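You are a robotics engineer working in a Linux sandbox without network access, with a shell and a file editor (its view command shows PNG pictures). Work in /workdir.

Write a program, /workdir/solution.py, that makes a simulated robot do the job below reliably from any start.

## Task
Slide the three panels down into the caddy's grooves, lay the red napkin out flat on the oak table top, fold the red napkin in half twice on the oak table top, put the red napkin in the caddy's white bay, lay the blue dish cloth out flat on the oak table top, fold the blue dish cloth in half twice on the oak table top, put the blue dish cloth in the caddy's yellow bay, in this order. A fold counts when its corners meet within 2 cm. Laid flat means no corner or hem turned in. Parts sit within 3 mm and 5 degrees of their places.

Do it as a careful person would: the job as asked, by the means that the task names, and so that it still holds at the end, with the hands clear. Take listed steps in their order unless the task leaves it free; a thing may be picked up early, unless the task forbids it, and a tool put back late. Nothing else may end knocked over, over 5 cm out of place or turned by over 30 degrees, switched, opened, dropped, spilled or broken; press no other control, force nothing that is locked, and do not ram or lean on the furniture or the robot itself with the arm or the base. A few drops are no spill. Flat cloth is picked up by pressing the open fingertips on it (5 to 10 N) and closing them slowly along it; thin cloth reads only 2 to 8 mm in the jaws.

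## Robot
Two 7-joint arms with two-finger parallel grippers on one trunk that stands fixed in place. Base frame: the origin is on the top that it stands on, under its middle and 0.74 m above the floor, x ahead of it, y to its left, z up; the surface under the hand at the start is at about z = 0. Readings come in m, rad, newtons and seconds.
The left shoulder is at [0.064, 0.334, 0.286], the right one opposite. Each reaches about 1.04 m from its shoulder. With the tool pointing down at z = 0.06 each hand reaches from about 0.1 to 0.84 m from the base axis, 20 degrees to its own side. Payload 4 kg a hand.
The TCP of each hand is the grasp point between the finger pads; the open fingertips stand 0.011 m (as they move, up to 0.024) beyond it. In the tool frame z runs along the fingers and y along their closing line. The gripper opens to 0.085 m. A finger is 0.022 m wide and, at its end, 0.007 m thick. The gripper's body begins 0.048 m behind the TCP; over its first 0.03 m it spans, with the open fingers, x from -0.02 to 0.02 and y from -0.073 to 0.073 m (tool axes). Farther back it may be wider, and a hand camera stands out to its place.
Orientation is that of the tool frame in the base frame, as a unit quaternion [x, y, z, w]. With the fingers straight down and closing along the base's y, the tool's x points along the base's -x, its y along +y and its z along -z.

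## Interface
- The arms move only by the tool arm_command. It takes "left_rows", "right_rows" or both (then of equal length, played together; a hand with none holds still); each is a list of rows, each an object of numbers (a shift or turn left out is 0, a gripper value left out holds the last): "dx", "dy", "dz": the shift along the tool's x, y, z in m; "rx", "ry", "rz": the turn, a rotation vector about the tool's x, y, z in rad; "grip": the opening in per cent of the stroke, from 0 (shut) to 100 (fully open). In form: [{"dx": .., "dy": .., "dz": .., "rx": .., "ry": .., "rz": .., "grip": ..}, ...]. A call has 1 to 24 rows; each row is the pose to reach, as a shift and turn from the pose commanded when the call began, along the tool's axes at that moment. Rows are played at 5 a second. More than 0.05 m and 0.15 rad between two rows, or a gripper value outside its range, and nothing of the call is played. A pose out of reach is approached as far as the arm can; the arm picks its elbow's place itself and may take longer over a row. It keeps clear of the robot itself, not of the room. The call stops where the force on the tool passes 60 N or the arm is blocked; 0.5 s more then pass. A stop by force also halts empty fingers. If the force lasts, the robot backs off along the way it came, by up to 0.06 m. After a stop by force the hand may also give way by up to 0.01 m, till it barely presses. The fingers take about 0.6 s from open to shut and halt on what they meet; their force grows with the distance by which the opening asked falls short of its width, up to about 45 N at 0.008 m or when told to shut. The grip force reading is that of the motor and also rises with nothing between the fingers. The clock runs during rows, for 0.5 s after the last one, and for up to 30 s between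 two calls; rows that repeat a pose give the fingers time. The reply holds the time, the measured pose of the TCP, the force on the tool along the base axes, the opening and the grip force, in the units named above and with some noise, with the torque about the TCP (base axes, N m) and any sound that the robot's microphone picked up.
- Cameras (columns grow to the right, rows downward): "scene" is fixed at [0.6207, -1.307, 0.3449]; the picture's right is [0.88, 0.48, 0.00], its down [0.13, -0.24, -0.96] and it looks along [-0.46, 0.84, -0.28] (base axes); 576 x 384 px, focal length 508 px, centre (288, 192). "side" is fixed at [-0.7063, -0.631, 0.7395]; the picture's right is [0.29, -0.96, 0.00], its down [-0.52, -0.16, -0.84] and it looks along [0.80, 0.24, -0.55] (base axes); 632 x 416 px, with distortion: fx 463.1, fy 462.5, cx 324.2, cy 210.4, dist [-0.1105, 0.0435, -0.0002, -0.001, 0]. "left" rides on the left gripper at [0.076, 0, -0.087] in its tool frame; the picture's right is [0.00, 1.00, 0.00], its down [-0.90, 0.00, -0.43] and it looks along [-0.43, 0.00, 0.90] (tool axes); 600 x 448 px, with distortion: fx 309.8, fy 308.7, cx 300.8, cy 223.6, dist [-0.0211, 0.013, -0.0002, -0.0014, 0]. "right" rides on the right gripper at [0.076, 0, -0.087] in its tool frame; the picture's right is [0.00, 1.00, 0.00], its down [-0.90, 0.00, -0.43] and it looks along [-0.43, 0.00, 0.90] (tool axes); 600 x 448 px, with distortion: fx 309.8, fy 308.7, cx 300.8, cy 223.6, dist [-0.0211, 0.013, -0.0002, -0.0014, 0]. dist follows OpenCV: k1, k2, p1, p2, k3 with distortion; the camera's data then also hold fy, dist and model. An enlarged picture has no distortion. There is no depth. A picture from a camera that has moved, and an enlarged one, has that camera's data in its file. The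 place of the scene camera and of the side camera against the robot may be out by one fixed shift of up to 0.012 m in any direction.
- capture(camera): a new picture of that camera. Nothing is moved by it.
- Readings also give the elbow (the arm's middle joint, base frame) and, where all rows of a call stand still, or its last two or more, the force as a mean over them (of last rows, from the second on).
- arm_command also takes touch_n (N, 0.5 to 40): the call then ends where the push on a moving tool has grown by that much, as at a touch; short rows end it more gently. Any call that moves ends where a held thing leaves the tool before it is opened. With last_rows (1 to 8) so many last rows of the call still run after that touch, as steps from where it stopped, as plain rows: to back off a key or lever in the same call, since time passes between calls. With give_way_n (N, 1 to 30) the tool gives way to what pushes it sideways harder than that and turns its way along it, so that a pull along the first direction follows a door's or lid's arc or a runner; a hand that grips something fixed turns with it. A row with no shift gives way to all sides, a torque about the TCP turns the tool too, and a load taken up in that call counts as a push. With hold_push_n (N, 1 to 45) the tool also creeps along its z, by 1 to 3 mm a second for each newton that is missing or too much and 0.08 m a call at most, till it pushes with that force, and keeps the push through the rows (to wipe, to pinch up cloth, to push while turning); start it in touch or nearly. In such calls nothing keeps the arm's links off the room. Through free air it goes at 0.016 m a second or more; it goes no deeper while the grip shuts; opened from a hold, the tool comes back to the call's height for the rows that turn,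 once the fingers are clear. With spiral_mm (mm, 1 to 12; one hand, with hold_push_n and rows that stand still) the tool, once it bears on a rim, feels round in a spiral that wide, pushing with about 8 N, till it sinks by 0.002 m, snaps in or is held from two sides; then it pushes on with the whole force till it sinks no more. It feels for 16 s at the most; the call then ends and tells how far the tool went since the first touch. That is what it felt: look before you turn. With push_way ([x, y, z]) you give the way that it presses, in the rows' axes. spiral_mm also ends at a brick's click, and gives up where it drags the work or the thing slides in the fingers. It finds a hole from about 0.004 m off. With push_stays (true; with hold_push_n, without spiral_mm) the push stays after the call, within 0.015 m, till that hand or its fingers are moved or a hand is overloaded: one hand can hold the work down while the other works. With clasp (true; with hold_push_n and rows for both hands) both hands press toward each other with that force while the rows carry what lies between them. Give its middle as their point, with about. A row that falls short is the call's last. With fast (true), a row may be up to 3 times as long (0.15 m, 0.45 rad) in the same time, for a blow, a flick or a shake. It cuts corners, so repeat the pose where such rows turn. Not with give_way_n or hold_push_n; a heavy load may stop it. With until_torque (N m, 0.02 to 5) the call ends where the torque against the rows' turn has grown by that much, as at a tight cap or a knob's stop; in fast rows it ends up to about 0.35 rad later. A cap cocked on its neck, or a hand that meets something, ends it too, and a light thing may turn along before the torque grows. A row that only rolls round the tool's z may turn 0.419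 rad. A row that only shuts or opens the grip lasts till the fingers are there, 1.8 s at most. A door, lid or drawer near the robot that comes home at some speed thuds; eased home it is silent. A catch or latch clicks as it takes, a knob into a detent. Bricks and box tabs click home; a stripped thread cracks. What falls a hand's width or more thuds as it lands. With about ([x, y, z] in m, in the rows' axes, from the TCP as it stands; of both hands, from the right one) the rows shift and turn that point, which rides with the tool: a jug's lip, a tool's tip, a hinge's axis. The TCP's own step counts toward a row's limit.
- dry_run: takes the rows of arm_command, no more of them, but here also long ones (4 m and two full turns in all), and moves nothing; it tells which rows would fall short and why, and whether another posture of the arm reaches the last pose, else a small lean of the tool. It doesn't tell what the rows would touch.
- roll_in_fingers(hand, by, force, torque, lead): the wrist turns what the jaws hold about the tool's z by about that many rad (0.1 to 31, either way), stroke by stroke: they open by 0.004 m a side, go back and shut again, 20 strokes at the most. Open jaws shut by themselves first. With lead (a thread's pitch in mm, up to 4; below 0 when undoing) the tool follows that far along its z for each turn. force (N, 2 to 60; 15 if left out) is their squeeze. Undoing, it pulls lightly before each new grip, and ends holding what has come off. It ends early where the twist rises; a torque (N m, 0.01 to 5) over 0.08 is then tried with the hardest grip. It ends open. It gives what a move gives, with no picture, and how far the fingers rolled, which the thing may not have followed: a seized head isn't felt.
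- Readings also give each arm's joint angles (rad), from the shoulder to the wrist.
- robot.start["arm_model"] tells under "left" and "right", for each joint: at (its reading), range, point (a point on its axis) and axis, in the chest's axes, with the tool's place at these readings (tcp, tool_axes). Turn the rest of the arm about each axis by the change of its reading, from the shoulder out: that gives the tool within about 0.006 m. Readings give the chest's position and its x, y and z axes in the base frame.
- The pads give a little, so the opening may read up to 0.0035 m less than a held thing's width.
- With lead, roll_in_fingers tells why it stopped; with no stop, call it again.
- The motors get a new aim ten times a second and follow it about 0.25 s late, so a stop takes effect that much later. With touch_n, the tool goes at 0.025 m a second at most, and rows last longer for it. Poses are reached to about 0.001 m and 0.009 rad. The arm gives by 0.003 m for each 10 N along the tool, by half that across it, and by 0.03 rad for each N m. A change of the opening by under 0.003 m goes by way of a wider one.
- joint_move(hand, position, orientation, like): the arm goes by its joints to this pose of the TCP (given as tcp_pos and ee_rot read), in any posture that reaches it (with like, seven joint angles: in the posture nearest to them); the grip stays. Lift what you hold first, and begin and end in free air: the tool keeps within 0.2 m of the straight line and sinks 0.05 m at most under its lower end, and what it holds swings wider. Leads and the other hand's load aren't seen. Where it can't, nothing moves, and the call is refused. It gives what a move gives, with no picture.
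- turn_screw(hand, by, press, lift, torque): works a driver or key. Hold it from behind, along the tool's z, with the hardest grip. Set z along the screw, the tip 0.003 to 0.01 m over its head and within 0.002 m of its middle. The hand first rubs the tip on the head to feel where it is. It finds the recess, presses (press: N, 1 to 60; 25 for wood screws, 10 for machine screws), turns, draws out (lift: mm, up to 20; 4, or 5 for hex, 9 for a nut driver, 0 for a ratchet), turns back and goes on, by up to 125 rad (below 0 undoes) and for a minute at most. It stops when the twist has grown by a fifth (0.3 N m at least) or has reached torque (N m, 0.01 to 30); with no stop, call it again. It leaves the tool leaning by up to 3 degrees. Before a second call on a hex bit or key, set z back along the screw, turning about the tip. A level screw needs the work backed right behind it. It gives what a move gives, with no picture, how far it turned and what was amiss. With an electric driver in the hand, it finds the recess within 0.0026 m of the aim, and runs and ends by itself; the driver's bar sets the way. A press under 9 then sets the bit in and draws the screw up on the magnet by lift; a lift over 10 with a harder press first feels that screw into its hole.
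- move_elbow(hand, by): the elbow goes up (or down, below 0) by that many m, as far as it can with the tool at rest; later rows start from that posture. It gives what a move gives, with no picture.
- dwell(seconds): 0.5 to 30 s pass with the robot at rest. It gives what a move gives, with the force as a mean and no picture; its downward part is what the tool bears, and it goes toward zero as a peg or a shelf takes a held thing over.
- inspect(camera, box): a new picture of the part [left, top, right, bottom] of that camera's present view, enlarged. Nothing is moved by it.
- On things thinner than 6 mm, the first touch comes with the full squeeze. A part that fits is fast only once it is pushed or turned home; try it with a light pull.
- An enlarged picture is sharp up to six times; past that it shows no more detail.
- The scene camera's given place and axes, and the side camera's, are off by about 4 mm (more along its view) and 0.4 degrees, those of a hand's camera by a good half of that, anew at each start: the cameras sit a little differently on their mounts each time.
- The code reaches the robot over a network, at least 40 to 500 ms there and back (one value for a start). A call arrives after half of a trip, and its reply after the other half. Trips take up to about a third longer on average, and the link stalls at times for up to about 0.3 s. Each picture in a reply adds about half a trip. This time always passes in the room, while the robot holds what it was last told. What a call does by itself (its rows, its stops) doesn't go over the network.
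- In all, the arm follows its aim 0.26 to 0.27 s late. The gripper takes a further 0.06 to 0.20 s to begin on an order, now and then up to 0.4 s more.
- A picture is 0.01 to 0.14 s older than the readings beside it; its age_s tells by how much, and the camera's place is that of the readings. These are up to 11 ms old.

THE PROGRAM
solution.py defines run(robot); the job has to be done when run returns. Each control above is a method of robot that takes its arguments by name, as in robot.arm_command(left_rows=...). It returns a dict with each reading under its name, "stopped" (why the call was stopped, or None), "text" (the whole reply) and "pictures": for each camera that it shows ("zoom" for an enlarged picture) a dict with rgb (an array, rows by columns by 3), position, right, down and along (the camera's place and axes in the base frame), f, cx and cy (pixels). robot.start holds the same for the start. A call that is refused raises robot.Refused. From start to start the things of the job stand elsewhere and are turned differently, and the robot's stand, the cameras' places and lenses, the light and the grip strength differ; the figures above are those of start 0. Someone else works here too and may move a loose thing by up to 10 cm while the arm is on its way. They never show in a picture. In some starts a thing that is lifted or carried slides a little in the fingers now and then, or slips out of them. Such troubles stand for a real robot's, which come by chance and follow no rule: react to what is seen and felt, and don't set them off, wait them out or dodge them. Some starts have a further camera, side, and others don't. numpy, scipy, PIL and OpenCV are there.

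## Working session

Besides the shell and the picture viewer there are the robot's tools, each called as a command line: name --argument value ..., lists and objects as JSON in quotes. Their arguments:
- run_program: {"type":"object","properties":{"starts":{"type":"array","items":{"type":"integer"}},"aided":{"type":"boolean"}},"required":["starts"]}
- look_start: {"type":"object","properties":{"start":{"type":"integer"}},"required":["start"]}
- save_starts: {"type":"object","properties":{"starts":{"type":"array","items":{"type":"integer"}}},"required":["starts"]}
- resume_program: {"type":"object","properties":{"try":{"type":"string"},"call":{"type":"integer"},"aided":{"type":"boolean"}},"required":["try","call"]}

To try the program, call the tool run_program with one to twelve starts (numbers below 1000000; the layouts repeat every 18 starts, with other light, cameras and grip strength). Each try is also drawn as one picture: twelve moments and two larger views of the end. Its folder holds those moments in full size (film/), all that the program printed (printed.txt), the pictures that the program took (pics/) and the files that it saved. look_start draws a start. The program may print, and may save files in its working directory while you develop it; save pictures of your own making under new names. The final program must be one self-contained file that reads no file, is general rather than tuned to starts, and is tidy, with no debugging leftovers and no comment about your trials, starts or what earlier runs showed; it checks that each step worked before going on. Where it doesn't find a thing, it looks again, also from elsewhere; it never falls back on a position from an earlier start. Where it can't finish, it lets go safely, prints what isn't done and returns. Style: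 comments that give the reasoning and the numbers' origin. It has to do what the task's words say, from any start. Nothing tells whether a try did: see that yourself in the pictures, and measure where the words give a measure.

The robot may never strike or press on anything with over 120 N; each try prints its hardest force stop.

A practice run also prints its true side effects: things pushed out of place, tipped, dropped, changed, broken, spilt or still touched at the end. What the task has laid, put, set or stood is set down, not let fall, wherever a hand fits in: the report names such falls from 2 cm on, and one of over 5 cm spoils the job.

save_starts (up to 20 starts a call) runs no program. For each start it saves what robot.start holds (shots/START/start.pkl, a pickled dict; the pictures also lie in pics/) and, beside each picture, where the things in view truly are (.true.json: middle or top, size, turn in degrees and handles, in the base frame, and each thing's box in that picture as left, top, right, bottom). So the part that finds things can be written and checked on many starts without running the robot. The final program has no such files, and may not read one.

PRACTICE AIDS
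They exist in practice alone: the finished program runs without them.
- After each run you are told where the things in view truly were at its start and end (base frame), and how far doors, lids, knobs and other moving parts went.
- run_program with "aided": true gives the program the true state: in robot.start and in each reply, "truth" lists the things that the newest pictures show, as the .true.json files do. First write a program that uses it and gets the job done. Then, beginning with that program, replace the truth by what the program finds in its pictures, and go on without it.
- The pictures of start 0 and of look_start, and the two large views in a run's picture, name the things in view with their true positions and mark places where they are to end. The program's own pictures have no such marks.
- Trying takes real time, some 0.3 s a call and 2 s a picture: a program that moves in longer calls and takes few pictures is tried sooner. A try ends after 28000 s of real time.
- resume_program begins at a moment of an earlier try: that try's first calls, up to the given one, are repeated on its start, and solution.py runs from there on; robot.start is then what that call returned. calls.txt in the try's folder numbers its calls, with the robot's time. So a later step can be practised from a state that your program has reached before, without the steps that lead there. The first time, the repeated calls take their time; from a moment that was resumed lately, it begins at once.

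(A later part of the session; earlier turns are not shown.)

```bash
cd /workdir && cat src/a_core.py src/b_see.py
```

```text
import re
from itertools import combinations, product

import cv2
import numpy as np
from scipy.optimize import least_squares, minimize
from scipy.spatial.transform import Rotation

# ---------------------------------------------------------------------------------------------
# Geometry. Metres, radians and newtons, in the base frame.
# ---------------------------------------------------------------------------------------------

HANDS = ('left', 'right')
OTHER = {'left': 'right', 'right': 'left'}
SIDE = {'left': 1, 'right': -1}
BASE = {'left': np.array([0.06, 0.33]), 'right': np.array([0.06, -0.33])}    # the arms' first axes
SHOULDER_Z, UPPER_ARM, FOREARM, HAND = 0.286, 0.42, 0.314, 0.31              # from the arm model
CAMERA = np.array([0.076, 0.0, -0.087])      # the hand camera in the tool frame
TIP = 0.025                                  # TCP height at which half-shut fingertips touch the table
STROKE = 0.085
EMPTY = 0.0005                               # shut jaws read up to 0.3 mm, one layer of cloth 0.7 mm
WALL_X = 0.70                                # a wall stands behind the table's far edge
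CRUISE = 0.17                                # TCP height that clears everything on the table
UPRIGHT = np.zeros(2)
X, Y = np.array([1.0, 0.0]), np.array([0.0, 1.0])
WORK = np.array([0.41, 0.0])                 # the middle of the free oak that both hands reach


class Trouble(Exception):
    """A move did not go as planned; the step that asked for it lets go and looks again."""


class GiveUp(Exception):
    """A step has used up its attempts."""


def unit(v):
    v = np.asarray(v, float)
    return v / (np.linalg.norm(v) + 1e-12)


def norm(v):
    return float(np.linalg.norm(v))


def perp(v):
    return np.array([-v[1], v[0]])


def heading(v):
    return float(np.arctan2(v[1], v[0]))


def direction(angle):
    return np.array([np.cos(angle), np.sin(angle)])


def wrap(angle, period=2 * np.pi):
    return (angle + period / 2) % period - period / 2


def turned(v, angle):
    return np.cos(angle) * np.asarray(v) + np.sin(angle) * perp(v)


def at(xy, z):
    return np.array([xy[0], xy[1], z], float)


class Pose:
    """A hand's pose: TCP, yaw, lean and jaw opening (None holds the last one).

    At yaw 0 the jaws close along y and the camera is on the -x side. The lean is a level vector
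    that points the way the wrist is tipped; its length is the angle from the vertical."""

    def __init__(self, p, yaw, lean=UPRIGHT, gap=None):
        self.p, self.yaw, self.lean, self.gap = np.array(p, float), yaw, np.array(lean, float), gap

    @property
    def R(self):
        tip = Rotation.from_rotvec(at(perp(self.lean), 0)) * Rotation.from_rotvec([0, 0, self.yaw])
        return tip.as_matrix() @ np.diag([-1.0, 1.0, -1.0])

    @classmethod
    def from_axes(cls, p, R, gap=None):
        pose = cls(p, 0.0, unit(-R[:2, 2]) * np.arccos(np.clip(-R[2, 2], -1, 1)), gap)
        return pose.but(yaw=-Rotation.from_matrix(pose.R.T @ R).as_rotvec()[2])

    def but(self, xy=None, z=None, shift=(0, 0), rise=0.0, **changes):
        p = at(self.p if xy is None else xy, self.p[2] if z is None else z) + at(shift, rise)
        return Pose(**{'p': p, 'yaw': self.yaw, 'lean': self.lean, 'gap': self.gap, **changes})

    def toward(self, other, f):
        return Pose(self.p + f * (other.p - self.p), self.yaw + f * (other.yaw - self.yaw),
                    self.lean + f * (other.lean - self.lean), other.gap)


def finger_length(gap):
    """How far the fingertips stand beyond the TCP: they swing on 57 mm links, back by 13 mm when open."""
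    return 0.0245 - 0.057 * (1 - np.sqrt(1 - (gap / 0.114 - 0.09) ** 2))


def fingertips(xy, height, yaw, lean=UPRIGHT, gap=None):
    """The pose that puts the fingertips over xy, that high above the table."""
    pose = Pose(at(xy, height), yaw, lean, gap)
    return pose.but(p=pose.p - finger_length(gap or 0.0) * pose.R[:, 2])


def wrist(pose):
    return pose.p - HAND * pose.R[:, 2]


def elbow(hand, pose):
    """The arm carries its elbow up."""
    shoulder = at(BASE[hand], SHOULDER_Z)
    span, u = norm(wrist(pose) - shoulder), unit(wrist(pose) - shoulder)
    along = np.clip((UPPER_ARM ** 2 - FOREARM ** 2 + span ** 2) / (2 * span), -UPPER_ARM, UPPER_ARM)
    return shoulder + along * u + np.sqrt(UPPER_ARM ** 2 - along ** 2) * unit([0, 0, 1] - u[2] * u)


def bearing(hand, pose):
    return heading(wrist(pose)[:2] - BASE[hand])


def yaw_range(hand, pose):
    """The last joint has one turn of travel, which ends where the camera faces the arm's base."""
    return bearing(hand, pose) + 0.17, bearing(hand, pose) + 2 * np.pi - 0.17


def joint_angles(hand, pose):
    """The posture with the elbow up, exact for a hand that leans in the arm's plane."""
    upper, fore = elbow(hand, pose) - at(BASE[hand], SHOULDER_Z), wrist(pose) - elbow(hand, pose)
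    turn = bearing(hand, pose)
    bends = [np.arccos(np.clip(unit(a) @ unit(b), -1, 1)) for a, b in ((upper, fore), (fore, pose.R[:, 2]))]
    return [-SIDE[hand] * turn, np.arctan2(upper[:2] @ direction(turn), upper[2]), 0.0, bends[0], 0.0, bends[1],
            SIDE[hand] * (turn + np.pi - pose.yaw)]


def reachable(hand, pose, slack=0.0):
    """The elbow's range keeps the wrist 0.25 to 0.72 m from the shoulder, and the wrist bends by 2.04 rad at most."""
    low, high = yaw_range(hand, pose)
    far = max(wrist(pose)[0] + 0.06, (pose.p + pose.R @ CAMERA)[0] + 0.04)
    near = min(norm(p[:2] - BASE[hand]) for p in (pose.p, wrist(pose)))
    span = norm(wrist(pose) - at(BASE[hand], SHOULDER_Z))
    return (0.26 < span < 0.71 and near > 0.13 and far < WALL_X and low - slack <= pose.yaw <= high + slack
            and joint_angles(hand, pose)[5] < 2.02)


def ease(hand, pose):
    """How far the wrist is from the end of its reach, and from where the arm starts to twist."""
    return min(0.71 - norm(wrist(pose) - at(BASE[hand], SHOULDER_Z)), norm(wrist(pose)[:2] - BASE[hand]) - 0.25)


def round_base(hand, a, b):
    """Waypoints from a to b. A wide swing keeps 0.4 m from the arm's base: nearer in, the arm twists its elbow aside."""
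    turn = bearing(hand, b) - bearing(hand, a)
    way = []
    for f in (0.1, 0.3, 0.5, 0.7, 0.9):
        pose = a.toward(b, f)
        offset, least = wrist(pose)[:2] - BASE[hand], min(0.4, 0.45 * abs(turn)) * (1.0 if 0.2 < f < 0.8 else 0.85)
        way.append(pose if norm(offset) > least else pose.but(shift=least * direction(bearing(hand, a) + f * turn) - offset))
    return way + [b]


def yaws_for(hand, xy, closing, lean=UPRIGHT, z=TIP):
    """The yaws at which the hand can stand at xy with its jaws closing along the given line."""
    yaws = heading(closing) + np.pi / 2 + np.pi * np.arange(-3, 4)
    return [yaw for yaw in yaws if reachable(hand, Pose(at(xy, z), yaw, lean))]


# Spheres (x, y, z, radius; tool frame) round fingers, knuckles, wrist and camera housing.
HAND_BALLS = np.array([
    [0, 0.03, -0.005, 0.02], [0, -0.03, -0.005, 0.02], [0, 0.047, -0.06, 0.027], [0, -0.047, -0.06, 0.027],
    [0, 0, -0.1, 0.045], [0, 0, -0.15, 0.047], [0, 0, -0.2, 0.047], [0, 0, -0.25, 0.047], [0, 0, -0.31, 0.06],
    [0.078, 0, -0.095, 0.04], [0.055, 0.028, -0.165, 0.027], [0.055, -0.028, -0.165, 0.027]])


def arm_balls(hand, pose):
    """Spheres along a whole arm."""
    w, e, shoulder = wrist(pose), elbow(hand, pose), at(BASE[hand], SHOULDER_Z)
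    t = np.linspace(0, 1, 7)[1:, None]
    centres = np.vstack([pose.p + HAND_BALLS[:, :3] @ pose.R.T, w + (e - w) * t, e + (shoulder - e) * t])
    return centres, np.r_[HAND_BALLS[:, 3], [0.048] * 12]


def clearance(poses):
    """The least distance between the two arms. The robot's own guard leaves out the hand cameras."""
    (a, ra), (b, rb) = (arm_balls(hand, poses[hand]) for hand in HANDS)
    return (np.linalg.norm(a[:, None] - b[None], axis=2) - ra[:, None] - rb[None]).min()


# ---------------------------------------------------------------------------------------------
# Moving the arms
# ---------------------------------------------------------------------------------------------

# Well inside the table's edges, so that whatever still hangs from a finger would land on the table.
PARKED = {'left': Pose([0.40, 0.24, 0.3], 1.25 * np.pi, gap=STROKE),
          'right': Pose([0.42, -0.3, 0.3], 0.75 * np.pi, gap=STROKE)}
ASIDE = {'left': PARKED['left'].but(xy=(0.38, 0.46)), 'right': PARKED['right'].but(xy=(0.42, -0.46))}      # out of the other arm's way


def stand_aside(hand, yaw):
    return ASIDE[hand].but(yaw=np.clip(yaw, *yaw_range(hand, ASIDE[hand])), gap=None)


def drawing_apart(poses):
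    """Stages that take the hands from each other and toward their own sides, each the best of a few short steps."""
    def merit(stage):
        return min(clearance(stage), 0.08) + 0.25 * (stage['left'].p - stage['right'].p)[1]

    stages = [poses]
    while merit(stages[-1]) < 0.16 and len(stages) < 16:      # reached with 0.08 m of room and 0.32 m between the hands
        steps = [(hand, stages[-1][hand].but(shift=0.035 * direction(k * np.pi / 4))) for hand in HANDS for k in range(8)]
        stages.append(max(({**stages[-1], hand: pose} for hand, pose in steps if reachable(hand, pose, np.pi)), key=merit, default=poses))
    return stages


def crossings(start, end):
    """Orders in which two hands can get from start to end: at once, in turn, or with one or both stepping aside."""
    aside, swung = ({h: stand_aside(h, poses[h].yaw) for h in HANDS} for poses in (start, end))
    yield [end]
    for first, second in OTHER.items():
        yield [{first: end[first], second: start[second]}, end]
        yield [{first: start[first], second: aside[second]}, {first: end[first], second: swung[second]}, end]
        yield [aside, swung, {first: end[first], second: swung[second]}, end]


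class Arms:
    """Turns waypoints in the base frame into arm_command rows and keeps the latest readings."""

    def __init__(self, robot):
        self.robot, self.reading = robot, robot.start
        self.camera_error, self.oak = {}, {}

    def call(self, control, **arguments):
        try:
            reply = getattr(self.robot, control)(**arguments)
        except self.robot.Refused as refusal:
            raise Trouble('%s refused: %s' % (control, refusal))
        if 'left_tcp_pos' in reply:
            self.reading = reply
        dev_call(self, control, reply)  #DEV
        return reply

    def width(self, hand):
        return self.reading[hand + '_gripper_width']

    def holding(self):
        return [hand for hand in HANDS if self.width(hand) > EMPTY and self.reading[hand + '_grip_force'] > 5]

    def force(self, hand):
        return np.array(self.reading.get(hand + '_mean force', self.reading[hand + '_ft_force']), float)

    def frame(self, hand):
        return np.array(self.reading[hand + '_tcp_pos'], float), Rotation.from_quat(self.reading[hand + '_ee_rot']).as_matrix()

    def pose(self, hand):
        pose = Pose.from_axes(*self.frame(hand))
        # The last joint's reading tells which of the yaws a full turn apart this one is.
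        rough = bearing(hand, pose) + np.pi - SIDE[hand] * self.reading[hand + '_joint angles'][6]
        return pose.but(yaw=rough + wrap(pose.yaw - rough))

    def tips(self, hand):
        p, R = self.frame(hand)
        return p + finger_length(self.width(hand)) * R[:, 2]

    def poses(self):
        return {hand: self.pose(hand) for hand in HANDS}

    @staticmethod
    def rows_between(start, ways, step):
        """Cuts waypoints (a pose or a list for each hand) into rows within the 0.05 m, 0.15 rad limit."""
        ways = {hand: way if isinstance(way, list) else [way] for hand, way in ways.items()}
        rows, now = [], start
        for k in range(max(map(len, ways.values()))):
            goal = {hand: way[min(k, len(way) - 1)] for hand, way in ways.items()}
            count = max(max(norm(g.p - now[h].p) / step, np.hypot(g.yaw - now[h].yaw, norm(g.lean - now[h].lean)) / 0.13)
                        for h, g in goal.items())
            count = max(1, int(np.ceil(count)))
            rows += [{h: now[h].toward(g, i / count) for h, g in goal.items()} for i in range(1, count + 1)]
            now = goal
        return rows

    def move(self, ways, step=0.04, **options):
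        """Plays the waypoints at `step` metres a row (5 rows a second). Returns True if a touch ended it."""
        rows = self.rows_between(self.poses(), ways, step)
        if min(clearance({**self.poses(), **row}) for row in rows) < min(0.005, clearance(self.poses()) - 0.003):
            raise Trouble('the arms would meet')
        while rows:
            part = rows[:int(np.ceil(len(rows) / np.ceil(len(rows) / 24)))]
            holding = self.holding()
            commands = {hand + '_rows': [self.row(hand, row[hand]) for row in part] for hand in ways}
            stopped = self.call('arm_command', **commands, **options)['stopped']
            off = max(norm(self.pose(hand).p - part[-1][hand].p) for hand in ways)
            if stopped and 'as much as was asked' in stopped:
                return True
            if stopped and 'left the tool' in stopped and set(holding) <= set(self.holding()):
                # A loop of cloth has only given way to fewer layers: go on from that row.
                rows = rows[int(re.search(r'\d+', stopped)[0]) - 1:]
                rows = self.rows_between(self.poses(), rows[0], step) + rows[1:]
            elif stopped or (off > (0.015 if len(part) == len(rows) else 0.05) and 'hold_push_n' not in options):
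                raise Trouble(stopped or 'a hand fell short')
            else:
                rows = rows[len(part):]
        return False

    def row(self, hand, pose):
        p, R = self.frame(hand)
        values = np.r_[R.T @ (pose.p - p), Rotation.from_matrix(R.T @ pose.R).as_rotvec()]
        row = dict(zip(('dx', 'dy', 'dz', 'rx', 'ry', 'rz'), map(float, values)))
        if pose.gap is not None:
            row['grip'] = float(np.clip(100 * pose.gap / STROKE, 0, 100))
        return row

    def travel(self, goals):
        """Takes the hands up, across and to their goals, in the shortest of the orders that keep the arms apart."""
        now = self.poses()
        up = {h: now[h].but(z=max(now[h].p[2], CRUISE)) for h in HANDS}
        over = {**up, **{h: g.but(z=max(g.p[2], CRUISE)) for h, g in goals.items()}}
        lift = [up] * any(now[h].p[2] < CRUISE - 0.005 for h in HANDS)
        sink = [{**over, **goals}] * any(g.p[2] < CRUISE for g in goals.values())
        room, options = min(0.03, min(map(clearance, [up, over] + sink)) - 0.003), []
        for parting in (lambda poses: [poses], drawing_apart):      # hands side by side part first, and come together last
            (*leaving, start), (*arriving, end) = parting(up), parting(over)
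            for plan in crossings(start, end):
                stages = lift + (leaving + [start])[1:]
                for a, b in zip([start] + plan, plan):
                    swings = any(abs(bearing(h, b[h]) - bearing(h, a[h])) > 0.5 for h in HANDS)
                    stages += [dict(zip(HANDS, pair)) for pair in zip(*(round_base(h, a[h], b[h]) for h in HANDS))] if swings else [b]
                ways = {h: [stage[h] for stage in stages + arriving[::-1] + sink] for h in HANDS}
                rows = self.rows_between(now, ways, 0.045)
                options.append((max(0.0, room - min(map(clearance, rows))), len(rows), ways))
                if len(plan) == 1 and not options[-1][0]:
                    break
            shortfall, _, ways = min(options, key=lambda option: option[:2])
            if not shortfall:
                break
        self.move(ways, step=0.045)

    def untwist(self, hand, pose):
        """The arm picks its elbow's place itself. If that has wandered aside, goes to the pose with the elbow up."""
        angles = self.reading[hand + '_joint angles']
        if abs(angles[2]) > 1.5 or norm(self.reading[hand + '_elbow'] - elbow(hand, self.pose(hand))) > 0.12:
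            say('UNTWIST', hand, angles)  #DEV
            self.call('joint_move', hand=hand, position=pose.p.tolist(), orientation=Rotation.from_matrix(pose.R).as_quat().tolist(),
                      like=[float(angle) for angle in joint_angles(hand, pose)])
            say('UNTWISTED', self.reading[hand + '_joint angles'])  #DEV

    def park(self):
        """Takes the empty hands up and aside, also from a posture in which plain rows fall short."""
        try:
            self.travel({hand: PARKED[hand].but(gap=None) for hand in HANDS})
        except Trouble as trouble:
            say('PARK', trouble)  #DEV
        for hand in HANDS:
            self.untwist(hand, PARKED[hand])

    def picture(self, camera, box=None):
        if box is None:
            picture = self.call('capture', camera=camera)['pictures'][camera]
        else:
            picture = self.call('inspect', camera=camera, box=[int(v) for v in box])['pictures']['zoom']
        # A camera's first picture is a wide one; a later close-up may show too little oak to go by.
        own = oak_tints(picture['rgb'])
        first = self.oak.setdefault(camera, own)
        oak = (first[0], first[1], max(first[2], own[2]))      # the exposure adapts from picture to picture
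        return corrected({**picture, 'oak': oak}, self.camera_error.get(camera, np.zeros(6)))

    def look_down(self, hand, xy, height, yaw):
        """A picture from above xy, or as near to there as the arm gets. The frame's upper part is clear of the fingers."""
        gap = None if hand in self.holding() else STROKE
        views = (Pose(at(xy + pull * unit(PARKED[hand].p[:2] - xy), height), yaw + turn, 0.2 * direction(yaw + turn), gap)
                 for pull in np.arange(0, 0.6, 0.02) for turn in np.pi * np.array([0, 1, -1, 0.5, -0.5]))
        pose = next(pose for pose in (view.but(p=view.p - view.R @ CAMERA) for view in views) if reachable(hand, pose))
        self.travel({hand: pose, OTHER[hand]: PARKED[OTHER[hand]]})
        self.untwist(hand, pose)
        self.untwist(OTHER[hand], PARKED[OTHER[hand]])
        self.move({hand: pose})      # one row at rest, so that picture and readings agree
        return self.picture(hand, [122, 0, 478, 266])

    def bear(self, hand, way, push, step=0.04):
        """Plays the waypoints while the tool keeps up that push straight down."""
        self.move({hand: way}, step, hold_push_n=push, push_way=(-self.frame(hand)[1][2]).tolist())
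# ---------------------------------------------------------------------------------------------
# Pictures
# ---------------------------------------------------------------------------------------------

def project(picture, points):
    """Base-frame points to pixels, with (0, 0) at the middle of the first pixel."""
    rays = np.asarray(points, float) - picture['position']
    depth = np.maximum(rays @ picture['along'], 1e-3)
    x, y = rays @ picture['right'] / depth, rays @ picture['down'] / depth
    if picture.get('dist') is not None:
        k1, k2, p1, p2, k3 = picture['dist']
        r2 = np.minimum(x * x + y * y, 3.0)
        gain = 1 + r2 * (k1 + r2 * (k2 + r2 * k3))
        x, y = x * gain + 2 * p1 * x * y + p2 * (r2 + 2 * x * x), y * gain + p1 * (r2 + 2 * y * y) + 2 * p2 * x * y
    return np.stack([picture['cx'] + picture['f'] * x, picture['cy'] + picture.get('fy', picture['f']) * y], -1) - 0.5


def disc(radius):
    return cv2.getStructuringElement(cv2.MORPH_ELLIPSE, (2 * radius + 1, 2 * radius + 1))


def opened(mask, radius):
    return cv2.morphologyEx(mask.astype(np.uint8), cv2.MORPH_OPEN, disc(radius))


class TopView:
    """A picture redrawn as a true-to-scale map of a level plane: up is +x, left is +y."""

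    def __init__(self, picture, centre, half, z=0.002, scale=0.001):
        self.centre, self.scale, self.size = np.array(centre[:2], float), scale, int(2 * half / scale)
        rows, columns = np.mgrid[:self.size, :self.size]
        xy = self.place(np.stack([columns, rows], -1))
        uv = project(picture, np.dstack([xy, np.full(rows.shape, z)])).astype(np.float32)
        height, width = picture['rgb'].shape[:2]
        self.seen = (uv[..., 0] > 1) & (uv[..., 0] < width - 2) & (uv[..., 1] > 1) & (uv[..., 1] < height - 2)
        self.uv, self.rgb = uv, cv2.remap(picture['rgb'], uv, None, cv2.INTER_LINEAR)

    def redrawn(self, mask):
        return cv2.remap(mask.astype(np.uint8), self.uv, None, cv2.INTER_NEAREST)

    def place(self, pixel):
        return self.centre - (np.asarray(pixel, float)[..., ::-1] - (self.size - 1) / 2) * self.scale

    def pixel(self, place):
        return ((self.centre - np.asarray(place)[..., :2]) / self.scale + (self.size - 1) / 2)[..., ::-1]

    def sample(self, image, place):
        uv = np.clip(np.round(self.pixel(place)).astype(int), 0, self.size - 1)
        return image[uv[..., 1], uv[..., 0]]


def tints(rgb, oak=(0, 0, 1)):
    """log(R/G), log(G/B) and brightness. Taken against the oak's, they are free of light and colour cast."""
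    smooth = cv2.GaussianBlur(rgb.astype(np.float32), (0, 0), 0.8) + 4
    return (np.log(smooth[..., 0] / smooth[..., 1]) - oak[0], np.log(smooth[..., 1] / smooth[..., 2]) - oak[1],
            smooth.mean(2) / oak[2])


def oak_tints(rgb, seen=True):
    rg, gb, light = tints(rgb)
    oak = seen & (gb > 0.36) & (gb < 1.0) & (rg > 0.12) & (rg < 0.75)
    return [np.median(v[oak]) for v in (rg, gb, light)] if oak.sum() > 200 else [0.43, 0.6, 110]


def dye_mask(rgb, oak, colour):
    rg, gb, _ = tints(rgb, oak)
    return ((rg - gb > 0.45) & (rg > 0.15)) if colour == 'red' else ((gb < -0.65) & (rg < -0.4))


class Tip:
    """A point of a cloth's outline. Quality, 0 to 1, tells how much it looks like a true corner."""

    def __init__(self, p, inward, quality):
        self.p, self.inward, self.quality = p, inward, quality


class Quad:
    """Four straight lines fitted to an outline, and how the outline departs from them."""

    def __init__(self, outline):
        box = cv2.boxPoints(cv2.minAreaRect((outline * 1000).astype(np.float32))).astype(float) / 1000
        box = box[np.argsort([heading(p - box.mean(0)) for p in box])]
        normals, offsets, self.bulge = [], [], 0.0
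        for a, b in zip(box, np.roll(box, -1, 0)):
            u, length = unit(b - a), norm(b - a)
            along, depth = (outline - a) @ u, (outline - a) @ perp(u)
            side = (np.abs(along / length - 0.5) < 0.35) & (depth < 0.4 * min(norm(box[1] - box[0]), norm(box[2] - box[1])))
            if side.sum() < 10:
                raise ValueError('not four-sided')
            along, depth = along[side], depth[side]
            weight = np.ones(len(along))
            for _ in range(8):      # reweighting lets a turned-in corner drop out of the fit
                slope, level = np.polyfit(along, depth, 1, w=weight)
                error = depth - level - slope * along
                weight = 1 / (1 + (error / 0.003) ** 2)
            self.bulge = max(self.bulge, np.abs(error[np.abs(along / length - 0.5) < 0.22]).max(initial=0))
            normals.append(perp(unit(u + slope * perp(u))))
            offsets.append(normals[-1] @ (a + level * perp(u)))
        self.corners = np.array([np.linalg.solve([normals[i - 1], normals[i]], [offsets[i - 1], offsets[i]]) for i in range(4)])
        self.inward = np.array([unit(normals[i - 1] + normals[i]) for i in range(4)])
        self.skew = max(abs(normals[i - 1] @ normals[i]) for i in range(4))
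        # How far the cloth stops short of each corner, measured along the diagonal.
        depths = [(outline - c) @ d for c, d in zip(self.corners, self.inward)]
        self.missing = np.array([depth.min() for depth in depths])
        # The width of each corner's last 3 mm: 6 mm and some blur for a right angle, far more for a turned-in one.
        self.blunt = np.array([np.ptp(outline[depth < depth.min() + 0.003] @ perp(d)) for depth, d in zip(depths, self.inward)])
        self.edges = np.roll(self.corners, -1, 0) - self.corners
        self.sides = np.linalg.norm(self.edges, axis=1)
        self.centre = self.corners.mean(0)

    def axis(self, way):
        """The quad's axis nearest to `way`, with its extent along and across that axis."""
        axes = [(self.edges[i] - self.edges[i + 2]) / 2 for i in range(2)]
        along, across = sorted(axes, key=lambda a: -abs(unit(a) @ way))
        return unit(along) * np.sign(along @ way), norm(along), norm(across)


class Cloth:
    """The red or the blue cloth, with its white stripes, as it lies in a top view. Area 0: not seen."""

    def __init__(self, view, colour):
        self.view, self.area = view, 0.0
        oak = oak_tints(view.rgb, view.seen)
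        _, gb, light = tints(view.rgb, oak)
        dyed = opened(dye_mask(view.rgb, oak, colour) & view.seen, 1)
        # White counts only within a stripe's width (18 mm) of the dye.
        near = cv2.dilate(opened(dyed, 2), disc(round(0.018 / view.scale))) > 0
        white = near & view.seen & (gb < -0.22) & (light > 0.45)
        both = cv2.morphologyEx((dyed | white).astype(np.uint8), cv2.MORPH_CLOSE, disc(1))
        both = cv2.morphologyEx(both, cv2.MORPH_OPEN, np.ones((2, 2), np.uint8), anchor=(0, 0)) | dyed
        contours = cv2.findContours(both, cv2.RETR_EXTERNAL, cv2.CHAIN_APPROX_NONE)[0]
        contour = max(contours, key=cv2.contourArea, default=None)
        if contour is None or cv2.contourArea(contour) * view.scale ** 2 < 0.002:
            return
        self.mask = cv2.drawContours(np.zeros_like(both), [contour], -1, 1, -1)
        self.white = white & (dyed == 0) & (self.mask > 0)
        self.area = self.mask.sum() * view.scale ** 2
        self.depth = cv2.distanceTransform(self.mask, cv2.DIST_L2, 5) * view.scale
        self.cut_off = bool((np.pad(cv2.dilate(self.mask, disc(2)), 1, 'edge') > 0)[~np.pad(view.seen, 1)].any())
        self.points = view.place(np.argwhere(self.mask[::4, ::4])[:, ::-1] * 4)
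        self.centre = self.points.mean(0)
        ring = view.place(np.vstack([contour[:, 0], contour[:1, 0]]))
        run = np.r_[0, np.cumsum(np.linalg.norm(np.diff(ring, axis=0), axis=1))]
        self.outline = np.stack([np.interp(np.arange(0, run[-1], 0.001), run, ring[:, k]) for k in range(2)], 1)
        if self.bends(8).sum() < 0:
            self.outline = self.outline[::-1]      # counter-clockwise, a point each millimetre

    def bends(self, reach):
        """The outline's turning angle at each point, between chords of `reach` millimetres."""
        a, b = self.outline - np.roll(self.outline, reach, 0), np.roll(self.outline, -reach, 0) - self.outline
        return np.arctan2(a[:, 0] * b[:, 1] - a[:, 1] * b[:, 0], (a * b).sum(1))

    def creases(self):
        """0 to 1 for each pixel: the shading that a flap's edge, a pleat or a bunch leaves on the dye."""
        shade = np.log(cv2.GaussianBlur(self.view.rgb.max(2).astype(np.float32), (0, 0), 1.5) + 8)
        slope = np.hypot(cv2.Sobel(shade, cv2.CV_32F, 1, 0), cv2.Sobel(shade, cv2.CV_32F, 0, 1)) / 8
        plain = (self.depth > 0.005) & (cv2.dilate(self.white.astype(np.uint8), disc(5)) == 0)
        return np.clip((slope - 0.006) / 0.01, 0, 1) * plain

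    def stripe_normals(self):
        """For each of the points a complex number that lies across the stripe there, and is 0 away from stripes."""
        stripes = cv2.GaussianBlur(self.white.astype(np.float32), (0, 0), 3)
        slope = cv2.Sobel(stripes, cv2.CV_32F, 0, 1) + 1j * cv2.Sobel(stripes, cv2.CV_32F, 1, 0)
        return self.view.sample(slope * (self.depth > 0.008), self.points)

    def tips(self):
        """The outline's points. A true corner is a smooth right angle with the stripes along one side."""
        middle, wide = self.bends(22), self.bends(45)
        creases = self.view.sample(self.creases(), self.points)
        slope = self.stripe_normals()
        count, taken, tips = len(wide), [], []
        for i in np.argsort(-(middle + wide)):
            if middle[i] + wide[i] < 1.2 or any(abs(wrap(i - j, count)) < 45 for j in taken):
                continue
            p = self.outline[i]
            inward = unit(unit(self.outline[(i + 40) % count] - p) + unit(self.outline[i - 40] - p))
            distance = np.linalg.norm(self.points - p, axis=1)
            close = slope[distance < 0.11]
            # Fourth powers make both sides of a right angle alike: 1 if the stripes run along one of them.
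            aligned = -np.real((close ** 4).sum() * np.exp(-4j * heading(inward))) / ((np.abs(close) ** 4).sum() + 1e-6)
            quality = np.exp(-((wide[i] - 1.5) / 0.6) ** 2 - creases[distance < 0.07].mean() / 0.15)
            taken.append(i)
            tips.append(Tip(p, inward, quality * (0.7 + 0.3 * aligned)))
        return tips

    def quad(self):
        """The fitted quad, or None if the cloth is nothing like a rectangle."""
        try:
            quad = Quad(self.outline)
        except (ValueError, np.linalg.LinAlgError):
            return None
        return quad if quad.skew < 0.35 and quad.bulge < 0.03 else None
```

```bash
cd /workdir && cat src/e_cloth.py | sed -n 1,270p
```

```text
# ---------------------------------------------------------------------------------------------
# Cloth
# ---------------------------------------------------------------------------------------------

CLOTH = 0.275                    # a cloth's side, measured in pictures
PINCH = 0.05                     # the opening from which a pinch starts
TABLE = ((0.41, 0.0), (0.37, 0.25), (0.35, -0.8), (0.45, -0.42), (0.15, -0.6), (0.15, 0.0), (0.1, -0.85))      # views of all of it


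def turned_in(quad):
    """The corners that do not lie out. Bowed hems leave true corners up to 9 mm short of the fitted ones."""
    return np.flatnonzero((quad.missing > 0.011) | (quad.missing > 0.006) & (quad.blunt > 0.014))


def neat_folds(cloth):
    """0 for a cloth that lies flat, 1 or 2 if it is neatly halved that often, else None."""
    quad = cloth.quad()
    if quad is None:
        return None
    short, long = np.sort(quad.sides).reshape(2, 2)
    if short.min() > CLOTH - 0.01 and quad.bulge < 0.005 and not len(turned_in(quad)):
        return 0
    # Corners 20 mm apart would make the folded cloth 10 mm wider.
    if short.max() < CLOTH / 2 + 0.012 and short.min() > CLOTH / 2 - 0.015 and quad.bulge < 0.008 and np.abs(quad.missing).max() < 0.015:
        return 1 if long.min() > CLOTH - 0.012 else 2 if long.max() < CLOTH / 2 + 0.018 else None
    return None


class ClothJob:
    """Lays one cloth flat, folds it twice and puts it away."""

    def __init__(self, arms, panels, colour):
        self.arms, self.panels, self.colour = arms, panels, colour
        self.place = WORK            # where the cloth should be
        self.folds = -1              # the folds seen since it last lay flat; -1 till then
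        self.let_go_at, self.strokes = [], []
        self.widest, self.stalls, self.lifts, self.was_wide = 0.0, 0, 0, False
        self.dice = np.random.default_rng(0)

    # Looking

    def view(self, xy):
        far = abs(xy[1]) > 0.5
        picture = self.arms.look_down('left' if xy[1] > 0.15 else 'right', xy, 0.5 if far else 0.6, np.pi / 2 if far else np.pi)
        cloth = Cloth(TopView(picture, xy, 0.27), self.colour)
        cloth.name = keep(picture, self.colour + DEV.pop('tag', '')); draw(cloth)  #DEV
        return cloth

    def look(self):
        """The cloth from above: where it should be, else anywhere on the table."""
        for xy in (self.place, *TABLE):
            cloth = self.view(np.array(xy))
            if xy is self.place and self.let_go_at and (not cloth.area or cloth.cut_off):
                for hand in filter(self.hooked, HANDS):
                    self.unhook(hand)
                    raise Trouble('the cloth hung on a finger')
                cloth = self.view(xy)
            for _ in range(2):
                if cloth.area and cloth.cut_off:
                    cloth = self.view(cloth.centre)
            if cloth.area:
                return cloth
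        raise GiveUp('it is not to be seen')

    def hooked(self, hand):
        """Whether the dye shows just beyond the shut fingers, against two parts of the table 0.45 m apart."""
        for yaw in (0.6 * np.pi, 1.4 * np.pi):
            self.arms.travel({**PARKED, hand: PARKED[hand].but(z=0.36, yaw=yaw, gap=0.0)})
            picture = self.arms.picture(hand, [220, 190, 380, 310])
            show(picture, 'hook')  #DEV
            if dye_mask(picture['rgb'], picture['oak'], self.colour).mean() < 0.1:
                return False
        return True

    def unhook(self, hand):
        """Now and then the cloth stays caught on a fingertip. The other hand holds it down, and the finger backs out of it."""
        arms, side = self.arms, SIDE[hand] * Y
        pin, caught = fingertips(WORK, 0, np.pi, -0.3 * side, 0.0), fingertips(WORK + 0.1 * side, 0.03, np.pi, 0.6 * side, 0.0)
        arms.travel({hand: Pose(at(WORK - 0.2 * side, 0.38), np.pi), OTHER[hand]: ASIDE[OTHER[hand]]})
        arms.move({hand: caught})
        arms.move({OTHER[hand]: [pin.but(shift=-0.1 * side, z=CRUISE), pin.but(rise=0.04)]})
        self.touch_down({OTHER[hand]: pin})
        arms.move({OTHER[hand]: [arms.pose(OTHER[hand])] * 5}, hold_push_n=30, push_stays=True)
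        arms.move({hand: caught.but(shift=0.14 * side, rise=0.22, gap=0.03)}, step=0.01, touch_n=35)
        state(arms, 'pulled')  #DEV
        arms.move({hand: arms.pose(hand).toward(caught, 0.7).but(gap=None)})      # slack, so that nothing snaps back

    # Taking hold and letting go

    def touch_down(self, poses):
        """From free air down to the table, gently for the last centimetre."""
        self.arms.move({h: p.but(rise=0.011) for h, p in poses.items()}, step=0.02)
        self.arms.move({h: p.but(rise=-0.012) for h, p in poses.items()}, step=0.004, touch_n=3)

    def shut(self, poses, rise=0.0, **options):
        """Shuts the jaws slowly from the poses' openings, with the fingertips kept at their height."""
        now = self.arms.poses()
        self.arms.move({h: [fingertips(self.arms.tips(h), self.arms.tips(h)[2] + rise, now[h].yaw, now[h].lean, p.gap * f)
                            for f in (1, 1, 0.86, 0.72, 0.58, 0.44, 0.3, 0, 0)] for h, p in poses.items()}, **options)
        state(self.arms, 'pinched')  #DEV
        if any(self.arms.width(hand) < EMPTY for hand in poses):
            raise Trouble('a pinch missed')

    def pinch(self, poses):
        """Presses the open fingertips on the cloth and shuts them along it."""
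        self.touch_down(poses)
        self.shut(poses, hold_push_n=7)

    def pinch_corners(self, poses):
        """Jaws that stay over 4 mm apart have jammed on a bunch, which would slip or lie down crumpled. They take it anew, higher up."""
        arms = self.arms
        self.pinch(poses)
        thick = {hand: arms.pose(hand) for hand in poses if arms.width(hand) > 0.004}
        if thick:
            arms.move({h: [fingertips(arms.tips(h), arms.tips(h)[2] + rise, now.yaw, gap=gap)
                           for gap, rise in ((0.014, 0.001), (0.014, 0.003), (0.014, 0.005), (0.0, 0.005), (0.0, 0.005))] for h, now in thick.items()})
            state(arms, 'pinched')  #DEV
            if any(arms.width(hand) < EMPTY for hand in poses):
                raise Trouble('a pinch missed')

    def hover(self, poses, height=0.04):
        """Takes the hands over their poses; a hand without one goes no farther aside than it must."""
        poses = {hand: pose.but(rise=height) for hand, pose in poses.items()}
        aside = {hand: stand_aside(hand, self.arms.pose(hand).yaw) for hand in HANDS}
        near = {hand: pose.but(xy=PARKED[hand].p) for hand, pose in aside.items()}
        self.arms.travel({**(near if clearance({**near, **poses}) > 0.06 else aside), **poses})

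    def let_go(self, hands, gap=0.03):
        now = self.arms.poses()
        self.let_go_at = [now[hand].p[:2] for hand in hands]
        self.arms.move({h: [now[h].but(gap=gap * f, rise=0.002 * k) for k, f in enumerate((0.4, 0.7, 1, 1))]
                        + [now[h].but(z=max(now[h].p[2], CRUISE), gap=gap)] for h in hands})

    def free_hands(self):
        """After trouble: a cloth that still hangs from a hand is laid on the work place."""
        keeps = [hand for hand in self.arms.holding() if self.arms.pose(hand).p[2] > 0.07][:1]
        opens = [hand for hand in HANDS if hand not in keeps and self.arms.width(hand) < 0.02]
        if opens:
            self.let_go(opens)
        for hand in keeps:
            self.trail(hand)
        self.arms.park()

    # Laying flat

    def trail(self, hand):
        """Draws the cloth that hangs from one hand across the work place, which shakes out the heap."""
        yaw, side = np.clip(self.arms.pose(hand).yaw, 0.4 * np.pi, 1.55 * np.pi), SIDE[hand] * Y
        self.arms.travel({hand: Pose(at(WORK + 0.2 * side, 0.4), yaw), OTHER[hand]: stand_aside(OTHER[hand], self.arms.pose(OTHER[hand]).yaw)})
        self.arms.move({hand: Pose(at(WORK - 0.18 * side, 0.032), yaw)}, step=0.035)
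        self.let_go([hand], PINCH)

    def pinch_at(self, hand, xy, closing):
        """The pinch at xy, on the table or a bay's floor, if the hand reaches it clear of caddy, panels and stand."""
        around = [self.panels.caddy, self.panels.stand] + self.panels.known()
        ground = min(self.panels.caddy.height(xy), FLOOR)
        for lean in np.outer((0, 0.25, 0.45), unit(xy - BASE[hand])):
            for yaw in sorted(yaws_for(hand, xy, closing, lean), key=lambda yaw: abs(yaw - np.pi)):
                pose = fingertips(xy, ground, yaw, lean, PINCH)
                body = pose.p + gripper_points(PINCH + 0.01) @ pose.R.T
                heights = np.max([thing.height(body[:, :2]) for thing in around if thing], 0)
                if abs(unit(lean) @ closing) < 0.3 and not (heights > np.maximum(body[:, 2], ground)).any():
                    return pose
        return None

    def drag_out(self, cloth):
        """Takes the cloth by a corner, or else anywhere, and trails it over the work place.

        The tip that hung lowest, and so lies farthest from where the cloth was let go, is a true corner."""
        # With both fingers on the cloth, a pinch takes the top layer alone; that undoes a fold.
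        inset = 0.021 + 0.013 * (bool(self.let_go_at) and self.dice.random() < 0.5)
        spots = [(tip.quality + (12 * min(norm(tip.p - p) for p in self.let_go_at) + 0.3 * self.dice.random() if self.let_go_at else
                                 8 * cloth.view.sample(cloth.depth, tip.p + 0.06 * tip.inward) + 0.1 * self.dice.random()),
                  tip.p + inset * tip.inward, tip.inward) for tip in cloth.tips()]
        spots += [(cloth.view.sample(cloth.depth, xy) - 1, xy, direction(self.dice.uniform(0, np.pi)))
                  for xy in self.dice.choice(cloth.points, 200)]
        hands = sorted(HANDS, key=lambda hand: norm(cloth.centre - BASE[hand]))
        grips = ((hand, self.pinch_at(hand, xy, closing)) for _, xy, closing in sorted(spots, key=lambda spot: -spot[0]) for hand in hands)
        hand, grip = next((pair for pair in grips if pair[1]), (None, None))
        if grip is None:
            raise GiveUp('it lies out of reach')
        draw(cloth, [(grip.p[:2], perp(direction(grip.yaw)), PINCH)], 'drag')  #DEV
        self.hover({hand: grip})
        self.pinch({hand: grip})
        self.place = WORK
        if self.panels.caddy.height(grip.p[:2]) and self.arms.move({hand: grip.but(z=0.12, gap=None)}, touch_n=6):
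            self.let_go([hand])
            raise Trouble('the cloth is caught in the caddy')
        way = [grip.but(z=0.13, gap=None)]
        if grip.p[1] < self.panels.caddy.xy[1] - BEAM:      # round the caddy's far end, so that it neither snags nor can fall in
            lane = max(0.52, self.panels.caddy.xy[0] + 0.34)
            yaw = np.clip(grip.yaw, 0.4 * np.pi, 1.55 * np.pi)
            way += [Pose([lane - 0.09, -0.76, 0.28], yaw), Pose([lane, -0.6, 0.33], yaw), Pose([lane, -0.35, 0.38], yaw)]
        self.arms.move({hand: way})
        self.trail(hand)

    def corner_pairs(self, cloth):
        """Pairs of tips, best first: a hem's length apart, with all the cloth to one side of them."""
        tips, pairs = cloth.tips(), []
        # What the fingers just held is often still bunched; what hung free has opened. Chance gets out of ruts.
        scores = [0.5 * tip.quality - 0.15 * any(norm(tip.p - p) < 0.06 for p in self.let_go_at)
                  + min(0.03 * self.lifts, 0.2) * self.dice.random() for tip in tips]
        for (a, first), (b, second) in combinations(zip(tips, scores), 2):
            length = norm(a.p - b.p) / CLOTH
            aside = (cloth.points - a.p) @ perp(unit(a.p - b.p))
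            astride = min((aside > 0.01).mean(), (aside < -0.01).mean())
            if 0.5 < length < 1.3:
                pairs.append((min(length, 0.95) - 4 * max(0, length - 1.04) - 2.5 * astride + first + second, a, b))
        return [pair[1:] for pair in sorted(pairs, key=lambda pair: -pair[0])]

    @staticmethod
    def lifting_rows(grips, body, flip):
        """Up from two pinches to where the cloth hangs free, turning the line between the hands to y.

        `body` is the side, +x or -x, to which the cloth would then lie from the hands."""
        middle, half = (grips['left'].p + grips['right'].p)[:2] / 2, (grips['left'].p - grips['right'].p)[:2] / 2
        turn = wrap(np.pi / 2 - heading(half))
        start, count = WORK + (-body if flip else body) * 0.18 * X, int(max(9 + 4 * flip, abs(turn) / 0.1 + 4))
        ways, twist = {}, 0.0
        for hand, grip in grips.items():
            ranges = np.array([yaw_range(hand, Pose(at(WORK + (x, 0.12 * SIDE[hand]), 0), 0)) for x in (-0.18, 0.18)])
            wanted = grip.yaw + turn + flip * body * SIDE[hand] * np.pi / 2      # the corners must point to the new side
            yaw = np.clip(wanted, ranges[:, 0].max(), ranges[:, 1].min())
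            ways[hand], twist = [], twist + abs(yaw - wanted)
            for i in range(1, count + 1):
                done = max(0, (i - 3) / (count - 3))
                xy = middle + (start - middle) * i / count + SIDE[hand] * 0.96 * turned(half, turn * done)
                ways[hand].append(Pose(at(xy, TIP + 0.32 * min(1, i / 8)), grip.yaw + (yaw - grip.yaw) * done))
        return ways, abs(turn), twist

    def plan_lift(self, cloth, a, b, flip):
        """The cheapest way to take two tips in two hands, as (grips, rows), or None."""
        plans = []
        for left, right in ((a, b), (b, a)):
            body = -np.sign((cloth.centre - left.p) @ perp(left.p - right.p))
            choices = [[fingertips(tip.p + self.inset * tip.inward, 0, yaw, gap=self.gap) for yaw in yaws_for(hand, tip.p + self.inset * tip.inward, tip.inward)]
                       for hand, tip in zip(HANDS, (left, right))]
            for pair in product(*choices):
                grips = dict(zip(HANDS, pair))
                ways, turn, twist = self.lifting_rows(grips, body, flip)
                if turn < 2.1 and all(reachable(h, pose, 0.1) for h in HANDS for pose in ways[h][2::3]):
                    stages = [grips, {h: grips[h].but(z=CRUISE) for h in HANDS}] + [{h: ways[h][i] for h in HANDS} for i in (3, 6, -1)]
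                    room = min(map(clearance, stages))
                    plans += [(0.5 * turn + 2 * twist + 20 * max(0, 0.05 - room), grips, ways)] * int(room > 0.015)
        return min(plans, key=lambda plan: plan[0])[1:] if plans else None

    def spread(self, cloth, flip):
        """Lifts the cloth by two corners, draws the hem taut and lays it down trailing, with `flip` on its other face."""
        arms, self.lifts = self.arms, self.lifts + 1
        self.gap, self.inset = ((0.05, 0.021), (0.04, 0.017))[DEV['rng'].integers(2)]; DEV['tag'] = DEV.get('tag', '') + 'AB'[self.gap < 0.045]  #DEV
        plan = next(filter(None, (self.plan_lift(cloth, a, b, flip) for a, b in self.corner_pairs(cloth)[:4])), None)
        if plan is None:
            return self.drag_out(cloth)
        grips, ways = plan
        draw(cloth, [(g.p[:2], perp(direction(g.yaw)), PINCH) for g in grips.values()], 'flip' * flip)  #DEV
        self.hover(grips)
        self.pinch_corners(grips)
        self.place, start = WORK, ways['left'][-1].p[0]
        arms.move(ways, step=0.048)
        if not arms.move({h: ways[h][-1].but(xy=(start, WORK[1] + SIDE[h] * 0.17)) for h in HANDS}, step=0.004, touch_n=2):
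            raise Trouble('a corner has slipped')
        now, way = arms.poses(), np.sign(WORK[0] - start)
        half = (now['left'].p[1] - now['right'].p[1]) / 2 - 0.003
        path = ((-0.18, 0.285), (0.075, 0.025), (0.105, 0.02), (0.115, 0.007))      # 45 degrees down, so it rolls out without slack
        arms.move({h: [fingertips(WORK + (way * x, SIDE[h] * half), z, now[h].yaw) for x, z in path] for h in HANDS}, step=0.03)
        self.let_go(HANDS)

    def iron(self, corner, inward, missing, stroke):
        """One finger pins the cloth on its diagonal while the other opens toward the corner.
```

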